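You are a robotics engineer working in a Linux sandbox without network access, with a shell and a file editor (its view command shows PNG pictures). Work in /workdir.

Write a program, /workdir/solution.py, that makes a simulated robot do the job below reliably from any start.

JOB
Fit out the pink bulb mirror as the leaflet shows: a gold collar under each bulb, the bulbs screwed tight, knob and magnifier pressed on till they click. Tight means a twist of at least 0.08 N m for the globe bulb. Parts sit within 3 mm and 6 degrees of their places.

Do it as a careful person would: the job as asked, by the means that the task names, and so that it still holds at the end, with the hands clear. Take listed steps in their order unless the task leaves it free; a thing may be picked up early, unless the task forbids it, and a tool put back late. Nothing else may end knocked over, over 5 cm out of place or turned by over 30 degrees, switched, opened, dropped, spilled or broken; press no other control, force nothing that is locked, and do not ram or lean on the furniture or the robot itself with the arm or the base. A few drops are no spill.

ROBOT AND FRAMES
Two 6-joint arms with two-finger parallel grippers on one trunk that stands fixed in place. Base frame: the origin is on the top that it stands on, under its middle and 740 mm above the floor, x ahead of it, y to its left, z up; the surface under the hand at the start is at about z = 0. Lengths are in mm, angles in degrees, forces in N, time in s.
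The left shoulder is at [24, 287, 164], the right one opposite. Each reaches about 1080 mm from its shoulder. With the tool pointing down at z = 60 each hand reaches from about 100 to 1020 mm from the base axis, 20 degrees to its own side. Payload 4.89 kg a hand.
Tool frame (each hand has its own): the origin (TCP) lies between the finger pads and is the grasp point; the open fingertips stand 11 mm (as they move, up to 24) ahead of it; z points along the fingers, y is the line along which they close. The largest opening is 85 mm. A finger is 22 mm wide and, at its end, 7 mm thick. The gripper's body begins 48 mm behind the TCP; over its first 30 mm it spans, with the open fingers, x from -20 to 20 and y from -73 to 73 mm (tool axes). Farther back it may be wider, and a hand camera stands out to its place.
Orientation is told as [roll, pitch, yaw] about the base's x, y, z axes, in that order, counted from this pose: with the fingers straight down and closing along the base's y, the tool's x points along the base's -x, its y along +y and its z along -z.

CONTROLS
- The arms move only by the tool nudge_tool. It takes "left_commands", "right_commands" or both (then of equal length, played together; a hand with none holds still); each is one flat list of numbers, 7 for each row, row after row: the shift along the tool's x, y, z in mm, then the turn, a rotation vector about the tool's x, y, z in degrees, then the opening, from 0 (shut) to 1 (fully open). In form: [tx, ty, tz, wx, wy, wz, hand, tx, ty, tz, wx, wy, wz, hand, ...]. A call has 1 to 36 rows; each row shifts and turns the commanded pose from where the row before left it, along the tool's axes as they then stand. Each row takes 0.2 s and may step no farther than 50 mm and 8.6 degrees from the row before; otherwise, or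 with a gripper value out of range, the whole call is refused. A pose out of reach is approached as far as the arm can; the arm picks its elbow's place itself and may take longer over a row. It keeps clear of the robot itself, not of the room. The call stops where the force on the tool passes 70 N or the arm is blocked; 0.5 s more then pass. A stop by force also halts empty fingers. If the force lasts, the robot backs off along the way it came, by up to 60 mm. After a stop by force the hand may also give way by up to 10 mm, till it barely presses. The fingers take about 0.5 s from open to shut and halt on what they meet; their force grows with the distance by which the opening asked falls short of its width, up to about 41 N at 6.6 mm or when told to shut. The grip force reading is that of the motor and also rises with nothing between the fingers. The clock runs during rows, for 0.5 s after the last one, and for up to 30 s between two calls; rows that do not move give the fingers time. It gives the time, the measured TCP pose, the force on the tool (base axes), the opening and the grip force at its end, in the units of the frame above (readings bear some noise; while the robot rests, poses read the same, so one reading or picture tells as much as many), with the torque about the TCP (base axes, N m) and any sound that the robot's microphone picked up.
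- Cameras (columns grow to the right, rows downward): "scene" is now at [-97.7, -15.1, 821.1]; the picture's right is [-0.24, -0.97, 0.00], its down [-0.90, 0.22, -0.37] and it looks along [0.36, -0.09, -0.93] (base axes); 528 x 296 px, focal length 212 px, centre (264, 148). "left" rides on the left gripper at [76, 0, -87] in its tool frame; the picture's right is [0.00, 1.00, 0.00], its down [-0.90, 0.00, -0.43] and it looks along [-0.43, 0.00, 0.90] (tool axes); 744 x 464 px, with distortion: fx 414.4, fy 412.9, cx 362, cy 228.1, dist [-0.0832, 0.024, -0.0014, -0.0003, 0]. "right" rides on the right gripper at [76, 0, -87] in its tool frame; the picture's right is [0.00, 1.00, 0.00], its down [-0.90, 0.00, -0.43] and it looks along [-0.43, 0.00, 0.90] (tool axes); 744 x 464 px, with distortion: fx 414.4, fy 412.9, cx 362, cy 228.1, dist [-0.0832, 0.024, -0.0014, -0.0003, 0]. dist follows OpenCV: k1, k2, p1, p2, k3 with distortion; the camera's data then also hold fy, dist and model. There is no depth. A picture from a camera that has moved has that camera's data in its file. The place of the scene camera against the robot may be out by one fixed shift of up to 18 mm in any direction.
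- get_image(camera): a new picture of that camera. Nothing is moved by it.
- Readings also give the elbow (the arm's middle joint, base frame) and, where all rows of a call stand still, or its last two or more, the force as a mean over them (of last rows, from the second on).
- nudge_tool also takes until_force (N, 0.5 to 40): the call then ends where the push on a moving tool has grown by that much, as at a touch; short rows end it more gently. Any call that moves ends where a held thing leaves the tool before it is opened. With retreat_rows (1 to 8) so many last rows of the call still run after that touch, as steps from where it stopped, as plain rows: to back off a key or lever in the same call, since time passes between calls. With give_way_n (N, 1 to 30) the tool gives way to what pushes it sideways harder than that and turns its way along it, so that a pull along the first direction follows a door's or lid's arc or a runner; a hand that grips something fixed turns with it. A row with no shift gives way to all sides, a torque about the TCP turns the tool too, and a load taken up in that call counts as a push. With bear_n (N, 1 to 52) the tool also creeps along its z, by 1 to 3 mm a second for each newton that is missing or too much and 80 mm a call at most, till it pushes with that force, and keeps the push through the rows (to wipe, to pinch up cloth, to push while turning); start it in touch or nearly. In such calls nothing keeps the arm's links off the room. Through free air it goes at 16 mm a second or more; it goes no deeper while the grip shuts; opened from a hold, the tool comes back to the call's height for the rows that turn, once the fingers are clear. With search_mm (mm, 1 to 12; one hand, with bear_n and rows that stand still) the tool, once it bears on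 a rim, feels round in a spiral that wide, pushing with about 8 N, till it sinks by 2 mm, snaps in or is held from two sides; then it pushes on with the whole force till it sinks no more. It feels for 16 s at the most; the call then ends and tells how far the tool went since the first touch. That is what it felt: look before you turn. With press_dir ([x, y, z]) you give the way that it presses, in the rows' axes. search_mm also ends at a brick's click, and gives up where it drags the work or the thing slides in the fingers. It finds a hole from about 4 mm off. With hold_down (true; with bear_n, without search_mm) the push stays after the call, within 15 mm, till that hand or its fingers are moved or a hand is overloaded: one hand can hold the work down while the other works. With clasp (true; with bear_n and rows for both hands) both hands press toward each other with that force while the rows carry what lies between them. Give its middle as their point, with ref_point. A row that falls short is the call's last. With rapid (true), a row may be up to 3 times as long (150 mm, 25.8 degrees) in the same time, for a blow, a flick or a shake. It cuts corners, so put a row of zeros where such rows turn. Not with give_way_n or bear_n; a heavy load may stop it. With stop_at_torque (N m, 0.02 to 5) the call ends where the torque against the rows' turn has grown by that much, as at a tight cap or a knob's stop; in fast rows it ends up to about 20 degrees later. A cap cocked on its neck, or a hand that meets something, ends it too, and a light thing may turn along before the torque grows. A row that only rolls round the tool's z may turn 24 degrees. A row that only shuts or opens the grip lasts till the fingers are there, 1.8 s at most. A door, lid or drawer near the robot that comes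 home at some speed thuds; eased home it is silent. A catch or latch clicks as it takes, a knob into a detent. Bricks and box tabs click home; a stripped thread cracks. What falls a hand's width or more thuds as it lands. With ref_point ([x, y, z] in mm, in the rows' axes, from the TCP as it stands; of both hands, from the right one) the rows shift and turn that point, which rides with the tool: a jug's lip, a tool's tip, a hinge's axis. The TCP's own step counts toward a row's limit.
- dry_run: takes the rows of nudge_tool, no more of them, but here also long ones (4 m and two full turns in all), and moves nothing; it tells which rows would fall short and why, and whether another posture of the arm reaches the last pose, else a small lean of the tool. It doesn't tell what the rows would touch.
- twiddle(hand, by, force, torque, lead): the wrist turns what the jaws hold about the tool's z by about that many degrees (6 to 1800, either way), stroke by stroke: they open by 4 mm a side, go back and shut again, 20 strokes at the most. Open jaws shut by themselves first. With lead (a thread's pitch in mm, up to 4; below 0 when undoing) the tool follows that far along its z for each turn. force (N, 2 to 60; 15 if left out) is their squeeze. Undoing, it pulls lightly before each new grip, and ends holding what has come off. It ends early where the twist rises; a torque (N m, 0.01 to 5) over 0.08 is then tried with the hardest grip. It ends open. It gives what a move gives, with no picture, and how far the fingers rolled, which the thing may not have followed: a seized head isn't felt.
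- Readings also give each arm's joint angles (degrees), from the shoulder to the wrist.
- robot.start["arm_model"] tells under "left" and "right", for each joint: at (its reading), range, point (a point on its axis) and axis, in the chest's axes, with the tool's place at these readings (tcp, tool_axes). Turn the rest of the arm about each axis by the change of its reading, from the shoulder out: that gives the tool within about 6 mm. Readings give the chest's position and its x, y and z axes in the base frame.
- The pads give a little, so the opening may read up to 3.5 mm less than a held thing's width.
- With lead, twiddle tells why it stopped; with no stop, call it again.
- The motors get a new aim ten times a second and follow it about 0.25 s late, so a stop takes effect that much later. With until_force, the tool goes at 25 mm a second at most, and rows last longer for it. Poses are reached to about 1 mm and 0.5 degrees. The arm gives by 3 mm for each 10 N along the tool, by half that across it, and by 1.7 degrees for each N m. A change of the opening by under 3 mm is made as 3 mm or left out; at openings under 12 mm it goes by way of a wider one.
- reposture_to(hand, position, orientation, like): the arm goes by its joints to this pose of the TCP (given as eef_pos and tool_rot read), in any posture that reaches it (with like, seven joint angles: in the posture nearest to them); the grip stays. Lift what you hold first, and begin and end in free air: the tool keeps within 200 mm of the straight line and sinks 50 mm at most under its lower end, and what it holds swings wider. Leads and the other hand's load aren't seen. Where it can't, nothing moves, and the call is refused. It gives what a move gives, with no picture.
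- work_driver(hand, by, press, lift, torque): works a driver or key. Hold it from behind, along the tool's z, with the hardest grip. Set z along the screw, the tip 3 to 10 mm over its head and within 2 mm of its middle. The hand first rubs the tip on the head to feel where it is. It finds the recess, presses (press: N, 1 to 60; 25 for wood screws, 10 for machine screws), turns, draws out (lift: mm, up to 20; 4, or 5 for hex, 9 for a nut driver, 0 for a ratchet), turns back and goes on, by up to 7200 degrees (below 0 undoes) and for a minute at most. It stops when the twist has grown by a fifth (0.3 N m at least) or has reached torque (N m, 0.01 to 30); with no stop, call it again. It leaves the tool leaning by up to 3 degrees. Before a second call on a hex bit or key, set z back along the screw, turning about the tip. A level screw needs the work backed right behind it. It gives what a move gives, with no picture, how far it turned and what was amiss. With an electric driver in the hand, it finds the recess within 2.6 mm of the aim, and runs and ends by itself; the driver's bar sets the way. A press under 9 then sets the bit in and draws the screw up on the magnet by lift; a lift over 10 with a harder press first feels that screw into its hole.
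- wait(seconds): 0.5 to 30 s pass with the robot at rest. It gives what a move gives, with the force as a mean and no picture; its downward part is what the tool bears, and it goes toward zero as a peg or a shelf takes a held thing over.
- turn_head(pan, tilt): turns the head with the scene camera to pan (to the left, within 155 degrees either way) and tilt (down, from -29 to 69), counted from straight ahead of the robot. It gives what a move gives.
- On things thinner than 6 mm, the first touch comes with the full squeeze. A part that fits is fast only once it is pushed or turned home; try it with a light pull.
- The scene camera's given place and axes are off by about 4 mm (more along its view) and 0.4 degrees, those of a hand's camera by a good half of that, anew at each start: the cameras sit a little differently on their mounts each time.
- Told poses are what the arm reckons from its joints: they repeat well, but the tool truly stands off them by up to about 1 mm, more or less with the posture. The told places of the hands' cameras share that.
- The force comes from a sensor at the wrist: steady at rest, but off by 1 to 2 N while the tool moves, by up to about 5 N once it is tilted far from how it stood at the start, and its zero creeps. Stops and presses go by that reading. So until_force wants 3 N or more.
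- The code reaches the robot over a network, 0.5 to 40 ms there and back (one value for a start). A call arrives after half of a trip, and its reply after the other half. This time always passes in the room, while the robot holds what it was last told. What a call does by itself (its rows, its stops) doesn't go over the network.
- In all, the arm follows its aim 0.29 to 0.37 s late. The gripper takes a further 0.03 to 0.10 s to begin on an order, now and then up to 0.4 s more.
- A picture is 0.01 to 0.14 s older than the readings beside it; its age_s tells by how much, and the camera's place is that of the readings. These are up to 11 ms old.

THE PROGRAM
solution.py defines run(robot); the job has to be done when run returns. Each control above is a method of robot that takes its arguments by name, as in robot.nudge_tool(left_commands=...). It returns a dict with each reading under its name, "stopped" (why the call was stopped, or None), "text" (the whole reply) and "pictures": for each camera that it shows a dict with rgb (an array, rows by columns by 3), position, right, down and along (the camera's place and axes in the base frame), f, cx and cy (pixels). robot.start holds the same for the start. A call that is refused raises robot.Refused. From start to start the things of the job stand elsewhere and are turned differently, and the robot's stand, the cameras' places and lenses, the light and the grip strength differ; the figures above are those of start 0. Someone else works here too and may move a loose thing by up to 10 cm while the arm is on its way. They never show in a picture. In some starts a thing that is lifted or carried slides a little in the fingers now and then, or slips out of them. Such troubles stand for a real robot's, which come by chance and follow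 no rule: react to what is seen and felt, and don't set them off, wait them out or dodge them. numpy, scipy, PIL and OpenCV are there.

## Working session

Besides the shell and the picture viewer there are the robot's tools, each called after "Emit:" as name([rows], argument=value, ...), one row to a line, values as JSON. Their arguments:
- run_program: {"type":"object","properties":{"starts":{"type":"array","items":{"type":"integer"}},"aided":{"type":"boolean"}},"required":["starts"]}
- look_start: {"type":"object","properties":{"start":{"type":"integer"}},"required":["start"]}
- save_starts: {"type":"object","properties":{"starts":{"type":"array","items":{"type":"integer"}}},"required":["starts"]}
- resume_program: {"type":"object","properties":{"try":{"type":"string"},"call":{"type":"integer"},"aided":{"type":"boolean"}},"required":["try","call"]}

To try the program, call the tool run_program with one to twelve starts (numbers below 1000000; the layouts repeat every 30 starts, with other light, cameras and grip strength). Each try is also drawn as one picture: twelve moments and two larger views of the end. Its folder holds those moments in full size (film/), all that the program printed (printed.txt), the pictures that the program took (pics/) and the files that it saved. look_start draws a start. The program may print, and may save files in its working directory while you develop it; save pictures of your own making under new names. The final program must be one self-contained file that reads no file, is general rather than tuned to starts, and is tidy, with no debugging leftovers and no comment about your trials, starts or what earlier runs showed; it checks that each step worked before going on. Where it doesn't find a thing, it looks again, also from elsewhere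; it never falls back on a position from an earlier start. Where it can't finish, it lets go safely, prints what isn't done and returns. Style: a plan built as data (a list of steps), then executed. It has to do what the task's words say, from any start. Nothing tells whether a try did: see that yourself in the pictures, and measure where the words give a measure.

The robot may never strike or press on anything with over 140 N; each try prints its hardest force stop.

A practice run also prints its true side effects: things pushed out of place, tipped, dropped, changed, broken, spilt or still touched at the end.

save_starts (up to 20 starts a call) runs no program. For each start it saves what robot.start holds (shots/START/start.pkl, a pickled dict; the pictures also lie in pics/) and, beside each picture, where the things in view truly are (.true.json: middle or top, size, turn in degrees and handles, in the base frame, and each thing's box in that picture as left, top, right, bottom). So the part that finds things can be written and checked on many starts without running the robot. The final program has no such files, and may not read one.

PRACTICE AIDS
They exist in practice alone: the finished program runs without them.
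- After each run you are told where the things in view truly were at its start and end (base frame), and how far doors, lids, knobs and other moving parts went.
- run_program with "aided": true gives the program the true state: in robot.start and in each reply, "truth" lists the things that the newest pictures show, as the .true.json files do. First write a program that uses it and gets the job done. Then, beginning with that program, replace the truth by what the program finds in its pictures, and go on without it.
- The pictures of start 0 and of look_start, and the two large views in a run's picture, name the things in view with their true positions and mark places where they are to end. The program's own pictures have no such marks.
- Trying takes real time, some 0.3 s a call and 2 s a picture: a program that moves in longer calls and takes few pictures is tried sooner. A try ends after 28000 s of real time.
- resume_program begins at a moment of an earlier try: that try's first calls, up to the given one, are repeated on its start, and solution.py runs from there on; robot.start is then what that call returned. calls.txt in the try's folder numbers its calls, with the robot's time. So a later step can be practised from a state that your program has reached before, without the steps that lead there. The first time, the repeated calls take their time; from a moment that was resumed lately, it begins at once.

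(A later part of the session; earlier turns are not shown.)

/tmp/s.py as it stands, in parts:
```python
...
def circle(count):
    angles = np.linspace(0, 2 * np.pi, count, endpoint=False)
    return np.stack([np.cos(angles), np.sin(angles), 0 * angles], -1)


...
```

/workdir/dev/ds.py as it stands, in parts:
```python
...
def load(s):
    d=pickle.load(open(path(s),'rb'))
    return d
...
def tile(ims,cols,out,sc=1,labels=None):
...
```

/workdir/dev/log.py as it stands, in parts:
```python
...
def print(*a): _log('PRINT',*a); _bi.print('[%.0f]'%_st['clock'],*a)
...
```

Emit:
run_program(starts=[1000,1001,1002,1003,1004,1005,1006,1007,1008,1009,1010,1011])

```text
start 1000: the program ran to its end; ended at 1205 s after 487 calls; force stops 0; side effects: none; picture: runs/039_start1000/film.png
truly, at the start (base frame, mm): mirror frame middle [241.0, 34.0, 26.0], turned 168.0 degrees; bulb collar middle [259.0, 277.0, 7.0], turned -96.0 degrees; bulb collar middle [405.0, 336.0, 7.0], turned 39.0 degrees; bulb collar middle [597.0, 338.0, 7.0], turned -93.0 degrees; bulb collar middle [129.0, 242.0, 7.0], turned 74.0 degrees; bulb collar middle [497.0, 375.0, 7.0], turned -110.0 degrees; globe bulb middle [476.0, -147.0, 17.0], turned -79.0 degrees; globe bulb middle [239.0, -220.0, 46.0], turned -18.0 degrees; globe bulb middle [124.0, -209.0, 17.0], turned 170.0 degrees; globe bulb middle [416.0, -300.0, 17.0], turned 180.0 degrees; globe bulb middle [290.0, -349.0, 17.0], turned -98.0 degrees; dimmer knob middle [274.0, 384.0, 10.0], turned 15.0 degrees; round magnifier middle [471.0, 200.0, 7.0], turned -61.0 degrees; mirror leaflet middle [624.0, 25.0, 133.0], turned -90.0 degrees; bulb rack middle [355.0, -220.0, 15.0], turned -90.0 degrees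; grommet cover middle [417.0, 475.0, 7.0], turned -90.0 degrees
truly, at the end (base frame, mm): mirror frame middle [260.0, 35.0, 26.0], turned 165.0 degrees; bulb collar middle [157.0, 108.0, 35.0], turned -132.0 degrees; bulb collar middle [234.0, -64.0, 35.0], turned -16.0 degrees; bulb collar middle [358.0, -53.0, 35.0], turned -135.0 degrees; bulb collar middle [386.0, 49.0, 35.0], turned 50.0 degrees; bulb collar middle [131.0, 7.0, 35.0], turned -155.0 degrees; globe bulb middle [359.0, -53.0, 68.0], turned -161.0 degrees; globe bulb middle [234.0, -64.0, 68.0], turned 7.0 degrees; globe bulb middle [130.0, 7.0, 68.0], turned 7.0 degrees; globe bulb middle [385.0, 49.0, 68.0], turned -55.0 degrees; globe bulb middle [157.0, 108.0, 68.0], turned -38.0 degrees; dimmer knob middle [226.0, 151.0, 41.0], turned -29.0 degrees; round magnifier middle [339.0, 120.0, 38.0], turned -76.0 degrees; bulb rack middle [355.0, -220.0, 15.0], turned -90.0 degrees; mirror leaflet middle [624.0, 25.0, 133.0], turned -90.0 degrees
The mirror is fitted out.

start 1001: the program ran to its end; ended at 1210 s after 486 calls; force stops 0; side effects: none; picture: runs/039_start1001/film.png
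truly, at the start (base frame, mm): mirror frame middle [364.0, 38.0, 26.0], turned -95.0 degrees; bulb collar middle [45.0, 232.0, 7.0], turned 18.0 degrees; bulb collar middle [380.0, 255.0, 7.0], turned 98.0 degrees; bulb collar middle [141.0, 140.0, 7.0], turned -73.0 degrees; bulb collar middle [431.0, 362.0, 7.0], turned -100.0 degrees; bulb collar middle [302.0, 292.0, 7.0], turned -5.0 degrees; globe bulb middle [304.0, -173.0, 46.0], turned -67.0 degrees; globe bulb middle [422.0, -342.0, 17.0], turned -100.0 degrees; globe bulb middle [207.0, -304.0, 17.0], turned 62.0 degrees; globe bulb middle [385.0, -212.0, 46.0], turned -92.0 degrees; globe bulb middle [521.0, -288.0, 17.0], turned -73.0 degrees; dimmer knob middle [331.0, 368.0, 10.0], turned 19.0 degrees; round magnifier middle [568.0, 297.0, 7.0], turned -114.0 degrees; mirror leaflet middle [624.0, 25.0, 133.0], turned -90.0 degrees; bulb rack middle [327.0, -211.0, 15.0], turned -92.0 degrees; grommet cover middle [417.0, 475.0, 7.0], turned -90.0 degrees
truly, at the end (base frame, mm): mirror frame middle [362.0, 39.0, 26.0], turned -94.0 degrees; bulb collar middle [325.0, 160.0, 35.0], turned -7.0 degrees; bulb collar middle [464.0, 31.0, 35.0], turned 72.0 degrees; bulb collar middle [308.0, -75.0, 35.0], turned 5.0 degrees; bulb collar middle [413.0, -84.0, 35.0], turned 165.0 degrees; bulb collar middle [431.0, 152.0, 35.0], turned -49.0 degrees; globe bulb middle [463.0, 31.0, 68.0], turned -41.0 degrees; globe bulb middle [326.0, 160.0, 68.0], turned -44.0 degrees; globe bulb middle [430.0, 152.0, 68.0], turned 49.0 degrees; globe bulb middle [413.0, -83.0, 68.0], turned -96.0 degrees; globe bulb middle [308.0, -75.0, 68.0], turned -28.0 degrees; dimmer knob middle [253.0, -15.0, 41.0],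 turned -45.0 degrees; round magnifier middle [264.0, 102.0, 38.0], turned -159.0 degrees; bulb rack middle [327.0, -210.0, 15.0], turned -92.0 degrees; mirror leaflet middle [624.0, 25.0, 133.0], turned -90.0 degrees
collar 4: the collar isn't seen where it was
The mirror is fitted out.

start 1002: the program ran to its end; ended at 1174 s after 490 calls; force stops 0; side effects: none; picture: runs/039_start1002/film.png
truly, at the start (base frame, mm): mirror frame middle [219.0, -50.0, 26.0], turned 176.0 degrees; bulb collar middle [347.0, 223.0, 7.0], turned -83.0 degrees; bulb collar middle [430.0, 185.0, 7.0], turned 138.0 degrees; bulb collar middle [272.0, 248.0, 7.0], turned -118.0 degrees; bulb collar middle [326.0, 342.0, 7.0], turned -90.0 degrees; bulb collar middle [412.0, 340.0, 7.0], turned 100.0 degrees; globe bulb middle [189.0, -270.0, 46.0], turned -90.0 degrees; globe bulb middle [346.0, -381.0, 17.0], turned 7.0 degrees; globe bulb middle [305.0, -270.0, 46.0], turned -90.0 degrees; globe bulb middle [467.0, -292.0, 17.0], turned -82.0 degrees; dimmer knob middle [203.0, 268.0, 10.0], turned -139.0 degrees; round magnifier middle [521.0, 300.0, 7.0], turned 110.0 degrees; mirror leaflet middle [574.0, -25.0, 133.0], turned -90.0 degrees; grommet cover middle [367.0, 425.0, 7.0], turned -90.0 degrees; bulb rack middle [305.0, -270.0, 15.0], turned -90.0 degrees
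truly, at the end (base frame, mm): mirror frame middle [246.0, -48.0, 26.0], turned 173.0 degrees; bulb collar middle [234.0, -149.0, 35.0], turned -109.0 degrees; bulb collar middle [356.0, -121.0, 35.0], turned 100.0 degrees; bulb collar middle [121.0, -93.0, 35.0], turned -136.0 degrees; bulb collar middle [133.0, 11.0, 35.0], turned -136.0 degrees; bulb collar middle [368.0, -17.0, 35.0], turned 84.0 degrees; globe bulb middle [234.0, -149.0, 68.0], turned -67.0 degrees; globe bulb middle [134.0, 11.0, 68.0], turned -25.0 degrees; globe bulb middle [121.0, -93.0, 68.0], turned -147.0 degrees; globe bulb middle [368.0, -17.0, 68.0], turned -12.0 degrees; globe bulb middle [356.0, -121.0, 68.0], turned 129.0 degrees; dimmer knob middle [196.0, 63.0, 41.0], turned -176.0 degrees; round magnifier middle [312.0, 47.0, 38.0], turned 74.0 degrees; bulb rack middle [305.0, -270.0, 15.0], turned -90.0 degrees; mirror leaflet middle [574.0, -25.0, 133.0], turned -90.0 degrees
The mirror is fitted out.

start 1003: the program ran to its end; ended at 1199 s after 467 calls; force stops 0; side effects: none; picture: runs/039_start1003/film.png
truly, at the start (base frame, mm): mirror frame middle [335.0, -33.0, 26.0], turned -88.0 degrees; bulb collar middle [339.0, 193.0, 7.0], turned 147.0 degrees; bulb collar middle [431.0, 173.0, 7.0], turned 13.0 degrees; bulb collar middle [334.0, 284.0, 7.0], turned 57.0 degrees; bulb collar middle [212.0, 299.0, 7.0], turned -114.0 degrees; bulb collar middle [121.0, 65.0, 7.0], turned -114.0 degrees; globe bulb middle [301.0, -335.0, 18.0], turned -20.0 degrees; globe bulb middle [337.0, -212.0, 30.0], turned 46.0 degrees; globe bulb middle [482.0, -344.0, 17.0], turned -31.0 degrees; globe bulb middle [68.0, -148.0, 17.0], turned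 -4.0 degrees; globe bulb middle [379.0, -398.0, 17.0], turned -36.0 degrees; dimmer knob middle [631.0, 269.0, 10.0], turned -137.0 degrees; round magnifier middle [525.0, 383.0, 7.0], turned 82.0 degrees; mirror leaflet middle [625.0, -15.0, 133.0], turned -92.0 degrees; bulb rack middle [355.0, -270.0, 15.0], turned -90.0 degrees; grommet cover middle [417.0, 425.0, 7.0], turned -90.0 degrees
truly, at the end (base frame, mm): mirror frame middle [329.0, -40.0, 26.0], turned -90.0 degrees; bulb collar middle [389.0, 79.0, 35.0], turned 117.0 degrees; bulb collar middle [430.0, -39.0, 35.0], turned -27.0 degrees; bulb collar middle [389.0, -157.0, 35.0], turned -42.0 degrees; bulb collar middle [284.0, 79.0, 35.0], turned -124.0 degrees; bulb collar middle [284.0, -157.0, 35.0], turned -114.0 degrees; globe bulb middle [284.0, -157.0, 68.0], turned -143.0 degrees; globe bulb middle [431.0, -40.0, 68.0], turned 18.0 degrees; globe bulb middle [284.0, 79.0, 68.0], turned -68.0 degrees; globe bulb middle [389.0, -158.0, 68.0], turned 29.0 degrees; globe bulb middle [389.0, 78.0, 68.0], turned -110.0 degrees; dimmer knob middle [225.0, -101.0, 41.0], turned 162.0 degrees; round magnifier middle [227.0, 16.0, 38.0], turned 41.0 degrees; bulb rack middle [355.0, -270.0, 15.0], turned -90.0 degrees; mirror leaflet middle [625.0, -15.0, 133.0], turned -92.0 degrees
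The mirror is fitted out.

start 1004: the program ran to its end; ended at 1369 s after 563 calls; force stops 0; side effects: none; picture: runs/039_start1004/film.png
truly, at the start (base frame, mm): mirror frame middle [239.0, -83.0, 26.0], turned 177.0 degrees; bulb collar middle [412.0, 126.0, 7.0], turned -58.0 degrees; bulb collar middle [610.0, 171.0, 7.0], turned 170.0 degrees; bulb collar middle [474.0, -167.0, 7.0], turned 6.0 degrees; bulb collar middle [415.0, 220.0, 7.0], turned -75.0 degrees; bulb collar middle [275.0, 238.0, 7.0], turned -122.0 degrees; globe bulb middle [317.0, -271.0, 17.0], turned 163.0 degrees; globe bulb middle [481.0, -25.0, 17.0], turned 34.0 degrees; globe bulb middle [374.0, -431.0, 17.0], turned -11.0 degrees; dimmer knob middle [343.0, 143.0, 10.0], turned -118.0 degrees; round magnifier middle [229.0, 110.0, 7.0], turned -2.0 degrees; mirror leaflet middle [625.0, -98.0, 133.0], turned -91.0 degrees; bulb rack middle [355.0, -320.0, 15.0], turned -90.0 degrees
truly, at the end (base frame, mm): mirror frame middle [247.0, -82.0, 26.0], turned 176.0 degrees; bulb collar middle [240.0, -184.0, 35.0], turned -93.0 degrees; bulb collar middle [361.0, -151.0, 35.0], turned -8.0 degrees; bulb collar middle [125.0, -134.0, 35.0], turned -109.0 degrees; bulb collar middle [368.0, -45.0, 35.0], turned -175.0 degrees; globe bulb middle [367.0, -46.0, 68.0], turned -134.0 degrees; globe bulb middle [360.0, -150.0, 68.0], turned 112.0 degrees; globe bulb middle [125.0, -134.0, 68.0], turned -1.0 degrees; globe bulb middle [240.0, -184.0, 68.0], turned 11.0 degrees; globe bulb middle [132.0, -30.0, 68.0], turned -25.0 degrees; dimmer knob middle [192.0, 25.0, 41.0], turned -132.0 degrees; round magnifier middle [308.0, 16.0, 38.0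], turned 4.0 degrees; bulb rack middle [355.0, -320.0, 15.0], turned -90.0 degrees; mirror leaflet middle [625.0, -98.0, 133.0], turned -91.0 degrees
The mirror is fitted out.

start 1005: the program ran to its end; ended at 1248 s after 496 calls; force stops 0; side effects: none; picture: runs/039_start1005/film.png
truly, at the start (base frame, mm): mirror frame middle [284.0, 14.0, 26.0], turned -4.0 degrees; bulb collar middle [283.0, 246.0, 7.0], turned 30.0 degrees; bulb collar middle [364.0, 276.0, 7.0], turned -10.0 degrees; bulb collar middle [389.0, 371.0, 7.0], turned -116.0 degrees; bulb collar middle [497.0, 395.0, 7.0], turned -149.0 degrees; bulb collar middle [433.0, 259.0, 7.0], turned 88.0 degrees; globe bulb middle [132.0, -288.0, 17.0], turned -119.0 degrees; globe bulb middle [297.0, -220.0, 46.0], turned -90.0 degrees; globe bulb middle [430.0, -165.0, 17.0], turned 153.0 degrees; globe bulb middle [393.0, -316.0, 17.0], turned -136.0 degrees; globe bulb middle [237.0, -334.0, 17.0], turned -68.0 degrees; round magnifier middle [525.0, 270.0, 7.0], turned 114.0 degrees; mirror leaflet middle [614.0, -32.0, 133.0], turned -90.0 degrees; bulb rack middle [355.0, -220.0, 15.0], turned -90.0 degrees; grommet cover middle [417.0, 475.0, 7.0], turned -90.0 degrees
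truly, at the end (base frame, mm): mirror frame middle [283.0, 15.0, 26.0], turned -4.0 degrees; bulb collar middle [163.0, -22.0, 35.0], turned -57.0 degrees; bulb collar middle [170.0, 83.0, 35.0], turned -75.0 degrees; bulb collar middle [398.0, -38.0, 35.0], turned 151.0 degrees; bulb collar middle [290.0, 117.0, 35.0], turned 156.0 degrees; bulb collar middle [405.0, 67.0, 35.0], turned 65.0 degrees; globe bulb middle [405.0, 67.0, 68.0], turned -139.0 degrees; globe bulb middle [290.0, 117.0, 68.0], turned -104.0 degrees; globe bulb middle [169.0, 83.0, 68.0], turned -46.0 degrees; globe bulb middle [162.0, -22.0, 68.0], turned -21.0 degrees; globe bulb middle [398.0, -38.0, 68.0], turned -82.0 degrees; dimmer knob middle [338.0, -93.0, 41.0], turned -61.0 degrees; round magnifier middle [221.0, -83.0, 38.0], turned 51.0 degrees; bulb rack middle [355.0, -220.0, 15.0], turned -90.0 degrees; mirror leaflet middle [614.0, -32.0, 133.0], turned -90.0 degrees
collar 5: the collar isn't seen where it was
The mirror is fitted out.

start 1006: the program ran to its end; ended at 1239 s after 497 calls; force stops 0; side effects: none; picture: runs/039_start1006/film.png
truly, at the start (base frame, mm): mirror frame middle [247.0, -70.0, 26.0], turned 82.0 degrees; bulb collar middle [146.0, 151.0, 7.0], turned -147.0 degrees; bulb collar middle [570.0, 187.0, 7.0], turned 56.0 degrees; bulb collar middle [339.0, 278.0, 7.0], turned -33.0 degrees; bulb collar middle [163.0, 251.0, 7.0], turned 137.0 degrees; bulb collar middle [472.0, 299.0, 7.0], turned -141.0 degrees; globe bulb middle [469.0, -129.0, 17.0], turned -80.0 degrees; globe bulb middle [461.0, -240.0, 17.0], turned -117.0 degrees; globe bulb middle [405.0, -432.0, 17.0], turned 4.0 degrees; globe bulb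 middle [267.0, -423.0, 17.0], turned -8.0 degrees; dimmer knob middle [462.0, 227.0, 10.0], turned 11.0 degrees; round magnifier middle [273.0, 146.0, 7.0], turned -173.0 degrees; mirror leaflet middle [630.0, -90.0, 133.0], turned -91.0 degrees; bulb rack middle [355.0, -320.0, 15.0], turned -90.0 degrees; grommet cover middle [417.0, 375.0, 7.0], turned -90.0 degrees
truly, at the end (base frame, mm): mirror frame middle [245.0, -70.0, 26.0], turned 82.0 degrees; bulb collar middle [169.0, -180.0, 35.0], turned -125.0 degrees; bulb collar middle [304.0, 41.0, 35.0], turned 38.0 degrees; bulb collar middle [201.0, 54.0, 35.0], turned -68.0 degrees; bulb collar middle [273.0, -193.0, 35.0], turned 149.0 degrees; bulb collar middle [144.0, -56.0, 35.0], turned 171.0 degrees; globe bulb middle [143.0, -57.0, 68.0], turned -53.0 degrees; globe bulb middle [274.0, -193.0, 68.0], turned -39.0 degrees; globe bulb middle [201.0, 54.0, 68.0], turned -43.0 degrees; globe bulb middle [170.0, -180.0, 68.0], turned -25.0 degrees; globe bulb middle [305.0, 41.0, 68.0], turned -92.0 degrees; dimmer knob middle [356.0, -23.0, 41.0], turned -15.0 degrees; round magnifier middle [338.0, -138.0, 38.0], turned -151.0 degrees; bulb rack middle [355.0, -320.0, 15.0], turned -90.0 degrees; mirror leaflet middle [630.0, -90.0, 133.0], turned -91.0 degrees
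The mirror is fitted out.

start 1007: the program ran to its end; ended at 1167 s after 471 calls; force stops 0; side effects: none; picture: runs/039_start1007/film.png
truly, at the start (base frame, mm): mirror frame middle [343.0, -72.0, 26.0], turned -89.0 degrees; bulb collar middle [189.0, 238.0, 7.0], turned -148.0 degrees; bulb collar middle [340.0, 150.0, 7.0], turned -106.0 degrees; bulb collar middle [307.0, 287.0, 7.0], turned 9.0 degrees; bulb collar middle [222.0, 133.0, 7.0], turned 144.0 degrees; bulb collar middle [454.0, 171.0, 7.0], turned 130.0 degrees; globe bulb middle [99.0, -165.0, 17.0], turned -150.0 degrees; globe bulb middle [595.0, -319.0, 17.0], turned 19.0 degrees; globe bulb middle [478.0, -272.0, 17.0], turned 22.0 degrees; globe bulb middle [464.0, -408.0, 17.0], turned 119.0 degrees; dimmer knob middle [527.0, 207.0, 10.0], turned -77.0 degrees; round magnifier middle [437.0, 263.0, 7.0], turned -100.0 degrees; mirror leaflet middle [622.0, -63.0, 133.0], turned -89.0 degrees; bulb rack middle [355.0, -320.0, 15.0], turned -90.0 degrees; grommet cover middle [417.0, 375.0, 7.0], turned -90.0 degrees; cable grommet middle [437.0, 455.0, 10.0], turned -90.0 degrees
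truly, at the end (base frame, mm): mirror frame middle [343.0, -73.0, 26.0], turned -89.0 degrees; bulb collar middle [296.0, 44.0, 35.0], turned -167.0 degrees; bulb collar middle [299.0, -191.0, 35.0], turned -96.0 degrees; bulb collar middle [404.0, -191.0, 35.0], turned -101.0 degrees; bulb collar middle [401.0, 46.0, 35.0], turned 126.0 degrees; bulb collar middle [444.0, -72.0, 35.0], turned 113.0 degrees; globe bulb middle [404.0, -190.0, 68.0], turned 131.0 degrees; globe bulb middle [299.0, -192.0, 68.0], turned -29.0 degrees; globe bulb middle [296.0, 44.0, 68.0], turned -41.0 degrees; globe bulb middle [445.0, -72.0, 68.0], turned 90.0 degrees; globe bulb middle [401.0, 46.0, 68.0], turned -93.0 degrees; dimmer knob middle [239.0, -136.0, 41.0], turned -117.0 degrees; round magnifier middle [240.0, -19.0, 38.0], turned -129.0 degrees; grommet cover middle [417.0, 375.0, 7.0], turned -90.0 degrees; pin block middle [302.0, 460.0, 10.0], turned -90.0 degrees; cable grommet middle [437.0, 455.0, 10.0], turned -90.0 degrees
The mirror is fitted out.

start 1008: the program ran to its end; ended at 1155 s after 474 calls; force stops 0; side effects: none; picture: runs/039_start1008/film.png
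truly, at the start (base frame, mm): mirror frame middle [334.0, 17.0, 26.0], turned -92.0 degrees; bulb collar middle [327.0, 252.0, 7.0], turned -166.0 degrees; bulb collar middle [328.0, 373.0, 7.0], turned -31.0 degrees; bulb collar middle [252.0, 278.0, 7.0], turned 66.0 degrees; bulb collar middle [469.0, 378.0, 7.0], turned 109.0 degrees; bulb collar middle [400.0, 221.0, 7.0], turned 95.0 degrees; globe bulb middle [123.0, -50.0, 17.0], turned -147.0 degrees; globe bulb middle [447.0, -163.0, 31.0], turned -49.0 degrees; globe bulb middle [138.0, -138.0, 17.0], turned 132.0 degrees; globe bulb middle [166.0, -283.0, 17.0], turned -2.0 degrees; globe bulb middle [485.0, -361.0, 17.0], turned -52.0 degrees; dimmer knob middle [566.0, 299.0, 10.0], turned -161.0 degrees; round magnifier middle [476.0, 274.0, 7.0], turned -92.0 degrees; mirror leaflet middle [624.0, 25.0, 133.0], turned -90.0 degrees; grommet cover middle [417.0, 475.0, 7.0], turned -90.0 degrees; bulb rack middle [355.0, -220.0, 15.0], turned -90.0 degrees
truly, at the end (base frame, mm): mirror frame middle [332.0, 19.0, 26.0], turned -92.0 degrees; bulb collar middle [389.0, -101.0, 35.0], turned 112.0 degrees; bulb collar middle [395.0, 135.0, 35.0], turned -92.0 degrees; bulb collar middle [284.0, -98.0, 35.0], turned -17.0 degrees; bulb collar middle [290.0, 138.0, 35.0], turned 77.0 degrees; bulb collar middle [434.0, 16.0, 35.0], turned 54.0 degrees; globe bulb middle [388.0, -100.0, 68.0], turned 134.0 degrees; globe bulb middle [434.0, 16.0, 68.0], turned -72.0 degrees; globe bulb middle [395.0, 136.0, 68.0], turned -89.0 degrees; globe bulb middle [290.0, 138.0, 68.0], turned -134.0 degrees; globe bulb middle [283.0, -97.0, 68.0], turned -148.0 degrees; dimmer knob middle [226.0, -40.0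, 41.0], turned 147.0 degrees; round magnifier middle [231.0, 77.0, 38.0], turned -144.0 degrees; mirror leaflet middle [624.0, 25.0, 133.0], turned -90.0 degrees; grommet cover middle [417.0, 475.0, 7.0], turned -90.0 degrees
collar 3: the collar isn't seen where it was
The mirror is fitted out.

start 1009: the program ran to its end; ended at 1243 s after 492 calls; force stops 0; side effects: none; picture: runs/039_start1009/film.png
truly, at the start (base frame, mm): mirror frame middle [330.0, 25.0, 26.0], turned -90.0 degrees; bulb collar middle [75.0, 177.0, 7.0], turned 143.0 degrees; bulb collar middle [236.0, 335.0, 7.0], turned 124.0 degrees; bulb collar middle [441.0, 252.0, 7.0], turned -135.0 degrees; bulb collar middle [234.0, 241.0, 7.0], turned 34.0 degrees; bulb collar middle [356.0, 279.0, 7.0], turned 32.0 degrees; globe bulb middle [348.0, -362.0, 17.0], turned -54.0 degrees; globe bulb middle [525.0, -341.0, 17.0], turned -138.0 degrees; globe bulb middle [212.0, -307.0, 17.0], turned -23.0 degrees; globe bulb middle [537.0, -209.0, 17.0], turned -74.0 degrees; globe bulb middle [85.0, -101.0, 17.0], turned -137.0 degrees; dimmer knob middle [507.0, 275.0, 10.0], turned -62.0 degrees; round magnifier middle [529.0, 360.0, 7.0], turned 93.0 degrees; mirror leaflet middle [624.0, 25.0, 133.0], turned -90.0 degrees; grommet cover middle [417.0, 475.0, 7.0], turned -90.0 degrees; bulb rack middle [355.0, -220.0, 15.0], turned -90.0 degrees
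truly, at the end (base frame, mm): mirror frame middle [329.0, 24.0, 26.0], turned -91.0 degrees; bulb collar middle [282.0, -93.0, 35.0], turned 71.0 degrees; bulb collar middle [285.0, 143.0, 35.0], turned 123.0 degrees; bulb collar middle [431.0, 23.0, 35.0], turned -175.0 degrees; bulb collar middle [390.0, 141.0, 35.0], turned -7.0 degrees; bulb collar middle [388.0, -94.0, 35.0], turned -49.0 degrees; globe bulb middle [391.0, 142.0, 68.0], turned -166.0 degrees; globe bulb middle [286.0, 143.0, 68.0], turned -30.0 degrees; globe bulb middle [388.0, -94.0, 68.0], turned 142.0 degrees; globe bulb middle [283.0, -93.0, 68.0], turned 159.0 degrees; globe bulb middle [431.0, 23.0, 68.0], turned 143.0 degrees; dimmer knob middle [224.0, -36.0, 41.0], turned -123.0 degrees; round magnifier middle [228.0, 81.0, 38.0], turned 62.0 degrees; bulb rack middle [355.0, -220.0, 15.0], turned -90.0 degrees; mirror leaflet middle [624.0, 25.0, 133.0], turned -90.0 degrees
The mirror is fitted out.

start 1010: the program ran to its end; ended at 1181 s after 487 calls; force stops 0; side effects: none; picture: runs/039_start1010/film.png
truly, at the start (base frame, mm): mirror frame middle [259.0, -7.0, 26.0], turned 179.0 degrees; bulb collar middle [440.0, 317.0, 7.0], turned -60.0 degrees; bulb collar middle [327.0, 220.0, 7.0], turned -110.0 degrees; bulb collar middle [423.0, 221.0, 7.0], turned 174.0 degrees; bulb collar middle [207.0, 177.0, 7.0], turned -81.0 degrees; bulb collar middle [517.0, 254.0, 7.0], turned 125.0 degrees; globe bulb middle [234.0, -348.0, 17.0], turned 88.0 degrees; globe bulb middle [511.0, -317.0, 17.0], turned 74.0 degrees; globe bulb middle [273.0, -189.0, 17.0], turned 0.0 degrees; globe bulb middle [325.0, -403.0, 17.0], turned -100.0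 degrees; globe bulb middle [51.0, -98.0, 17.0], turned 75.0 degrees; dimmer knob middle [138.0, 202.0, 10.0], turned 51.0 degrees; round magnifier middle [357.0, 324.0, 7.0], turned 151.0 degrees; mirror leaflet middle [577.0, -55.0, 133.0], turned -92.0 degrees; bulb rack middle [305.0, -270.0, 15.0], turned -90.0 degrees; grommet cover middle [367.0, 425.0, 7.0], turned -90.0 degrees
truly, at the end (base frame, mm): mirror frame middle [258.0, -9.0, 26.0], turned 178.0 degrees; bulb collar middle [255.0, -111.0, 35.0], turned -111.0 degrees; bulb collar middle [140.0, 39.0, 35.0], turned -126.0 degrees; bulb collar middle [374.0, -72.0, 35.0], turned 143.0 degrees; bulb collar middle [376.0, 33.0, 35.0], turned -82.0 degrees; bulb collar middle [137.0, -66.0, 35.0], turned 81.0 degrees; globe bulb middle [141.0, 39.0, 68.0], turned -53.0 degrees; globe bulb middle [377.0, 33.0, 68.0], turned -75.0 degrees; globe bulb middle [138.0, -66.0, 68.0], turned -32.0 degrees; globe bulb middle [374.0, -72.0, 68.0], turned -71.0 degrees; globe bulb middle [255.0, -111.0, 68.0], turned 74.0 degrees; dimmer knob middle [198.0, 97.0, 41.0], turned 50.0 degrees; round magnifier middle [315.0, 92.0, 38.0], turned 140.0 degrees; bulb rack middle [305.0, -270.0, 15.0], turned -90.0 degrees; mirror leaflet middle [577.0, -55.0, 133.0], turned -92.0 degrees
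collar 4: the collar isn't seen where it was
The mirror is fitted out.

start 1011: the program ran to its end; ended at 1211 s after 468 calls; force stops 0; side effects: none; picture: runs/039_start1011/film.png
truly, at the start (base frame, mm): mirror frame middle [330.0, 75.0, 26.0], turned -90.0 degrees; bulb collar middle [40.0, 272.0, 7.0], turned 53.0 degrees; bulb collar middle [221.0, 310.0, 7.0], turned 124.0 degrees; bulb collar middle [298.0, 297.0, 7.0], turned -96.0 degrees; bulb collar middle [254.0, 420.0, 7.0], turned -158.0 degrees; bulb collar middle [415.0, 318.0, 7.0], turned 102.0 degrees; globe bulb middle [287.0, -112.0, 17.0], turned 49.0 degrees; globe bulb middle [557.0, -226.0, 17.0], turned -92.0 degrees; globe bulb middle [357.0, -117.0, 17.0], turned -168.0 degrees; globe bulb middle [197.0, -265.0, 17.0], turned -156.0 degrees; globe bulb middle [471.0, -170.0, 46.0], turned -90.0 degrees; dimmer knob middle [476.0, 418.0, 10.0], turned -49.0 degrees; round magnifier middle [617.0, 381.0, 7.0], turned 160.0 degrees; grommet cover middle [417.0, 525.0, 7.0], turned -90.0 degrees; mirror leaflet middle [611.0, 94.0, 133.0], turned -90.0 degrees; cable grommet middle [437.0, 605.0, 10.0], turned -90.0 degrees
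truly, at the end (base frame, mm): mirror frame middle [329.0, 74.0, 26.0], turned -90.0 degrees; bulb collar middle [284.0, -45.0, 35.0], turned 12.0 degrees; bulb collar middle [390.0, 192.0, 35.0], turned 104.0 degrees; bulb collar middle [432.0, 73.0, 35.0], turned -105.0 degrees; bulb collar middle [285.0, 192.0, 35.0], turned 161.0 degrees; bulb collar middle [389.0, -45.0, 35.0], turned 63.0 degrees; globe bulb middle [431.0, 74.0, 68.0], turned -74.0 degrees; globe bulb middle [284.0, 192.0, 68.0], turned -51.0 degrees; globe bulb middle [389.0, -44.0, 68.0], turned -160.0 degrees; globe bulb middle [284.0, -44.0, 68.0], turned -66.0 degrees; globe bulb middle [389.0, 192.0, 68.0], turned -30.0 degrees; dimmer knob middle [225.0, 12.0, 41.0], turned -119.0 degrees; round magnifier middle [227.0, 129.0, 38.0], turned 120.0 degrees; bulb rack middle [355.0, -170.0, 15.0], turned -90.0 degrees
The mirror is fitted out.
```

```bash
cd /workdir && cp solution.py keep/solution_039.py; ls runs/039_start1004/film runs/039_start1004/pics | head -30; ls runs/039_start1004/pics/*.png | wc -l;  ls runs/039_start1004/pics/*.png | tail -5
```

```text
runs/039_start1004/film:
00_0s.png
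01_52s.png
02_91s.png
03_137s.png
04_172s.png
05_251s.png
06_312s.png
07_429s.png
08_599s.png
09_946s.png
10_1164s.png
11_1369s.png

runs/039_start1004/pics:
000_left.json
000_left.png
000_right.json
000_right.png
000_scene.json
000_scene.png
009_left.json
009_left.png
012_left.json
012_left.png
016_left.json
016_left.png
019_left.json
019_left.png
023_left.json
113
runs/039_start1004/pics/579_right.png
runs/039_start1004/pics/583_right.png
runs/039_start1004/pics/590_right.png
runs/039_start1004/pics/601_right.png
runs/039_start1004/pics/612_right.png
```

View /workdir/runs/039_start1004/film.png

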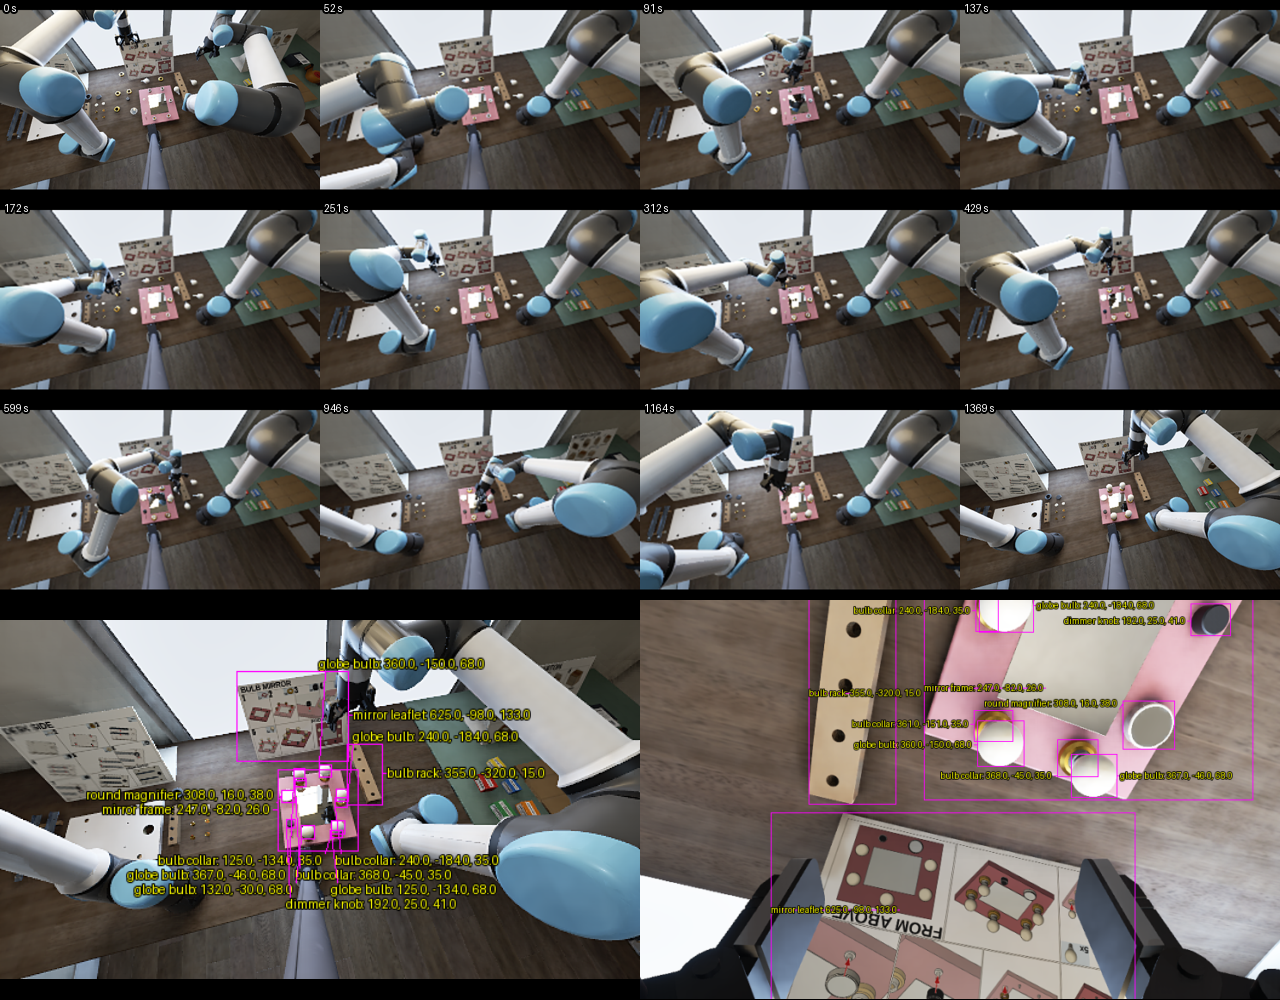

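```bash
cd /workdir/dev && cat > q8.py <<'E'
from ds import *
import json
ims=[];labs=[]
fs=sorted(glob.glob('/workdir/runs/039_start1004/pics/*.png'))[-14:]
for p in fs:
    j=json.load(open(p[:-4]+'.json')); im=cv2.imread(p)[:,:,::-1].copy()
    d=np.array([132,-30,50])-np.array(j['position']); z=d@np.array(j['along'])
    if z<50: continue
    u,v=j['cx']+j['f']*d@np.array(j['right'])/z, j['cy']+j['f']*d@np.array(j['down'])/z
    if 0<u<744 and 0<v<464:
        cv2.circle(im,(int(u),int(v)),int(414*45/z),(0,255,0),1); ims.append(im); labs.append(p.split('/')[-1])
tile(ims[-4:],2,'/workdir/view/a.png',0.9,labs[-4:]); print(labs)
E
python3 q8.py
```

```text
['541_left.png', '544_left.png', '548_left.png']
```

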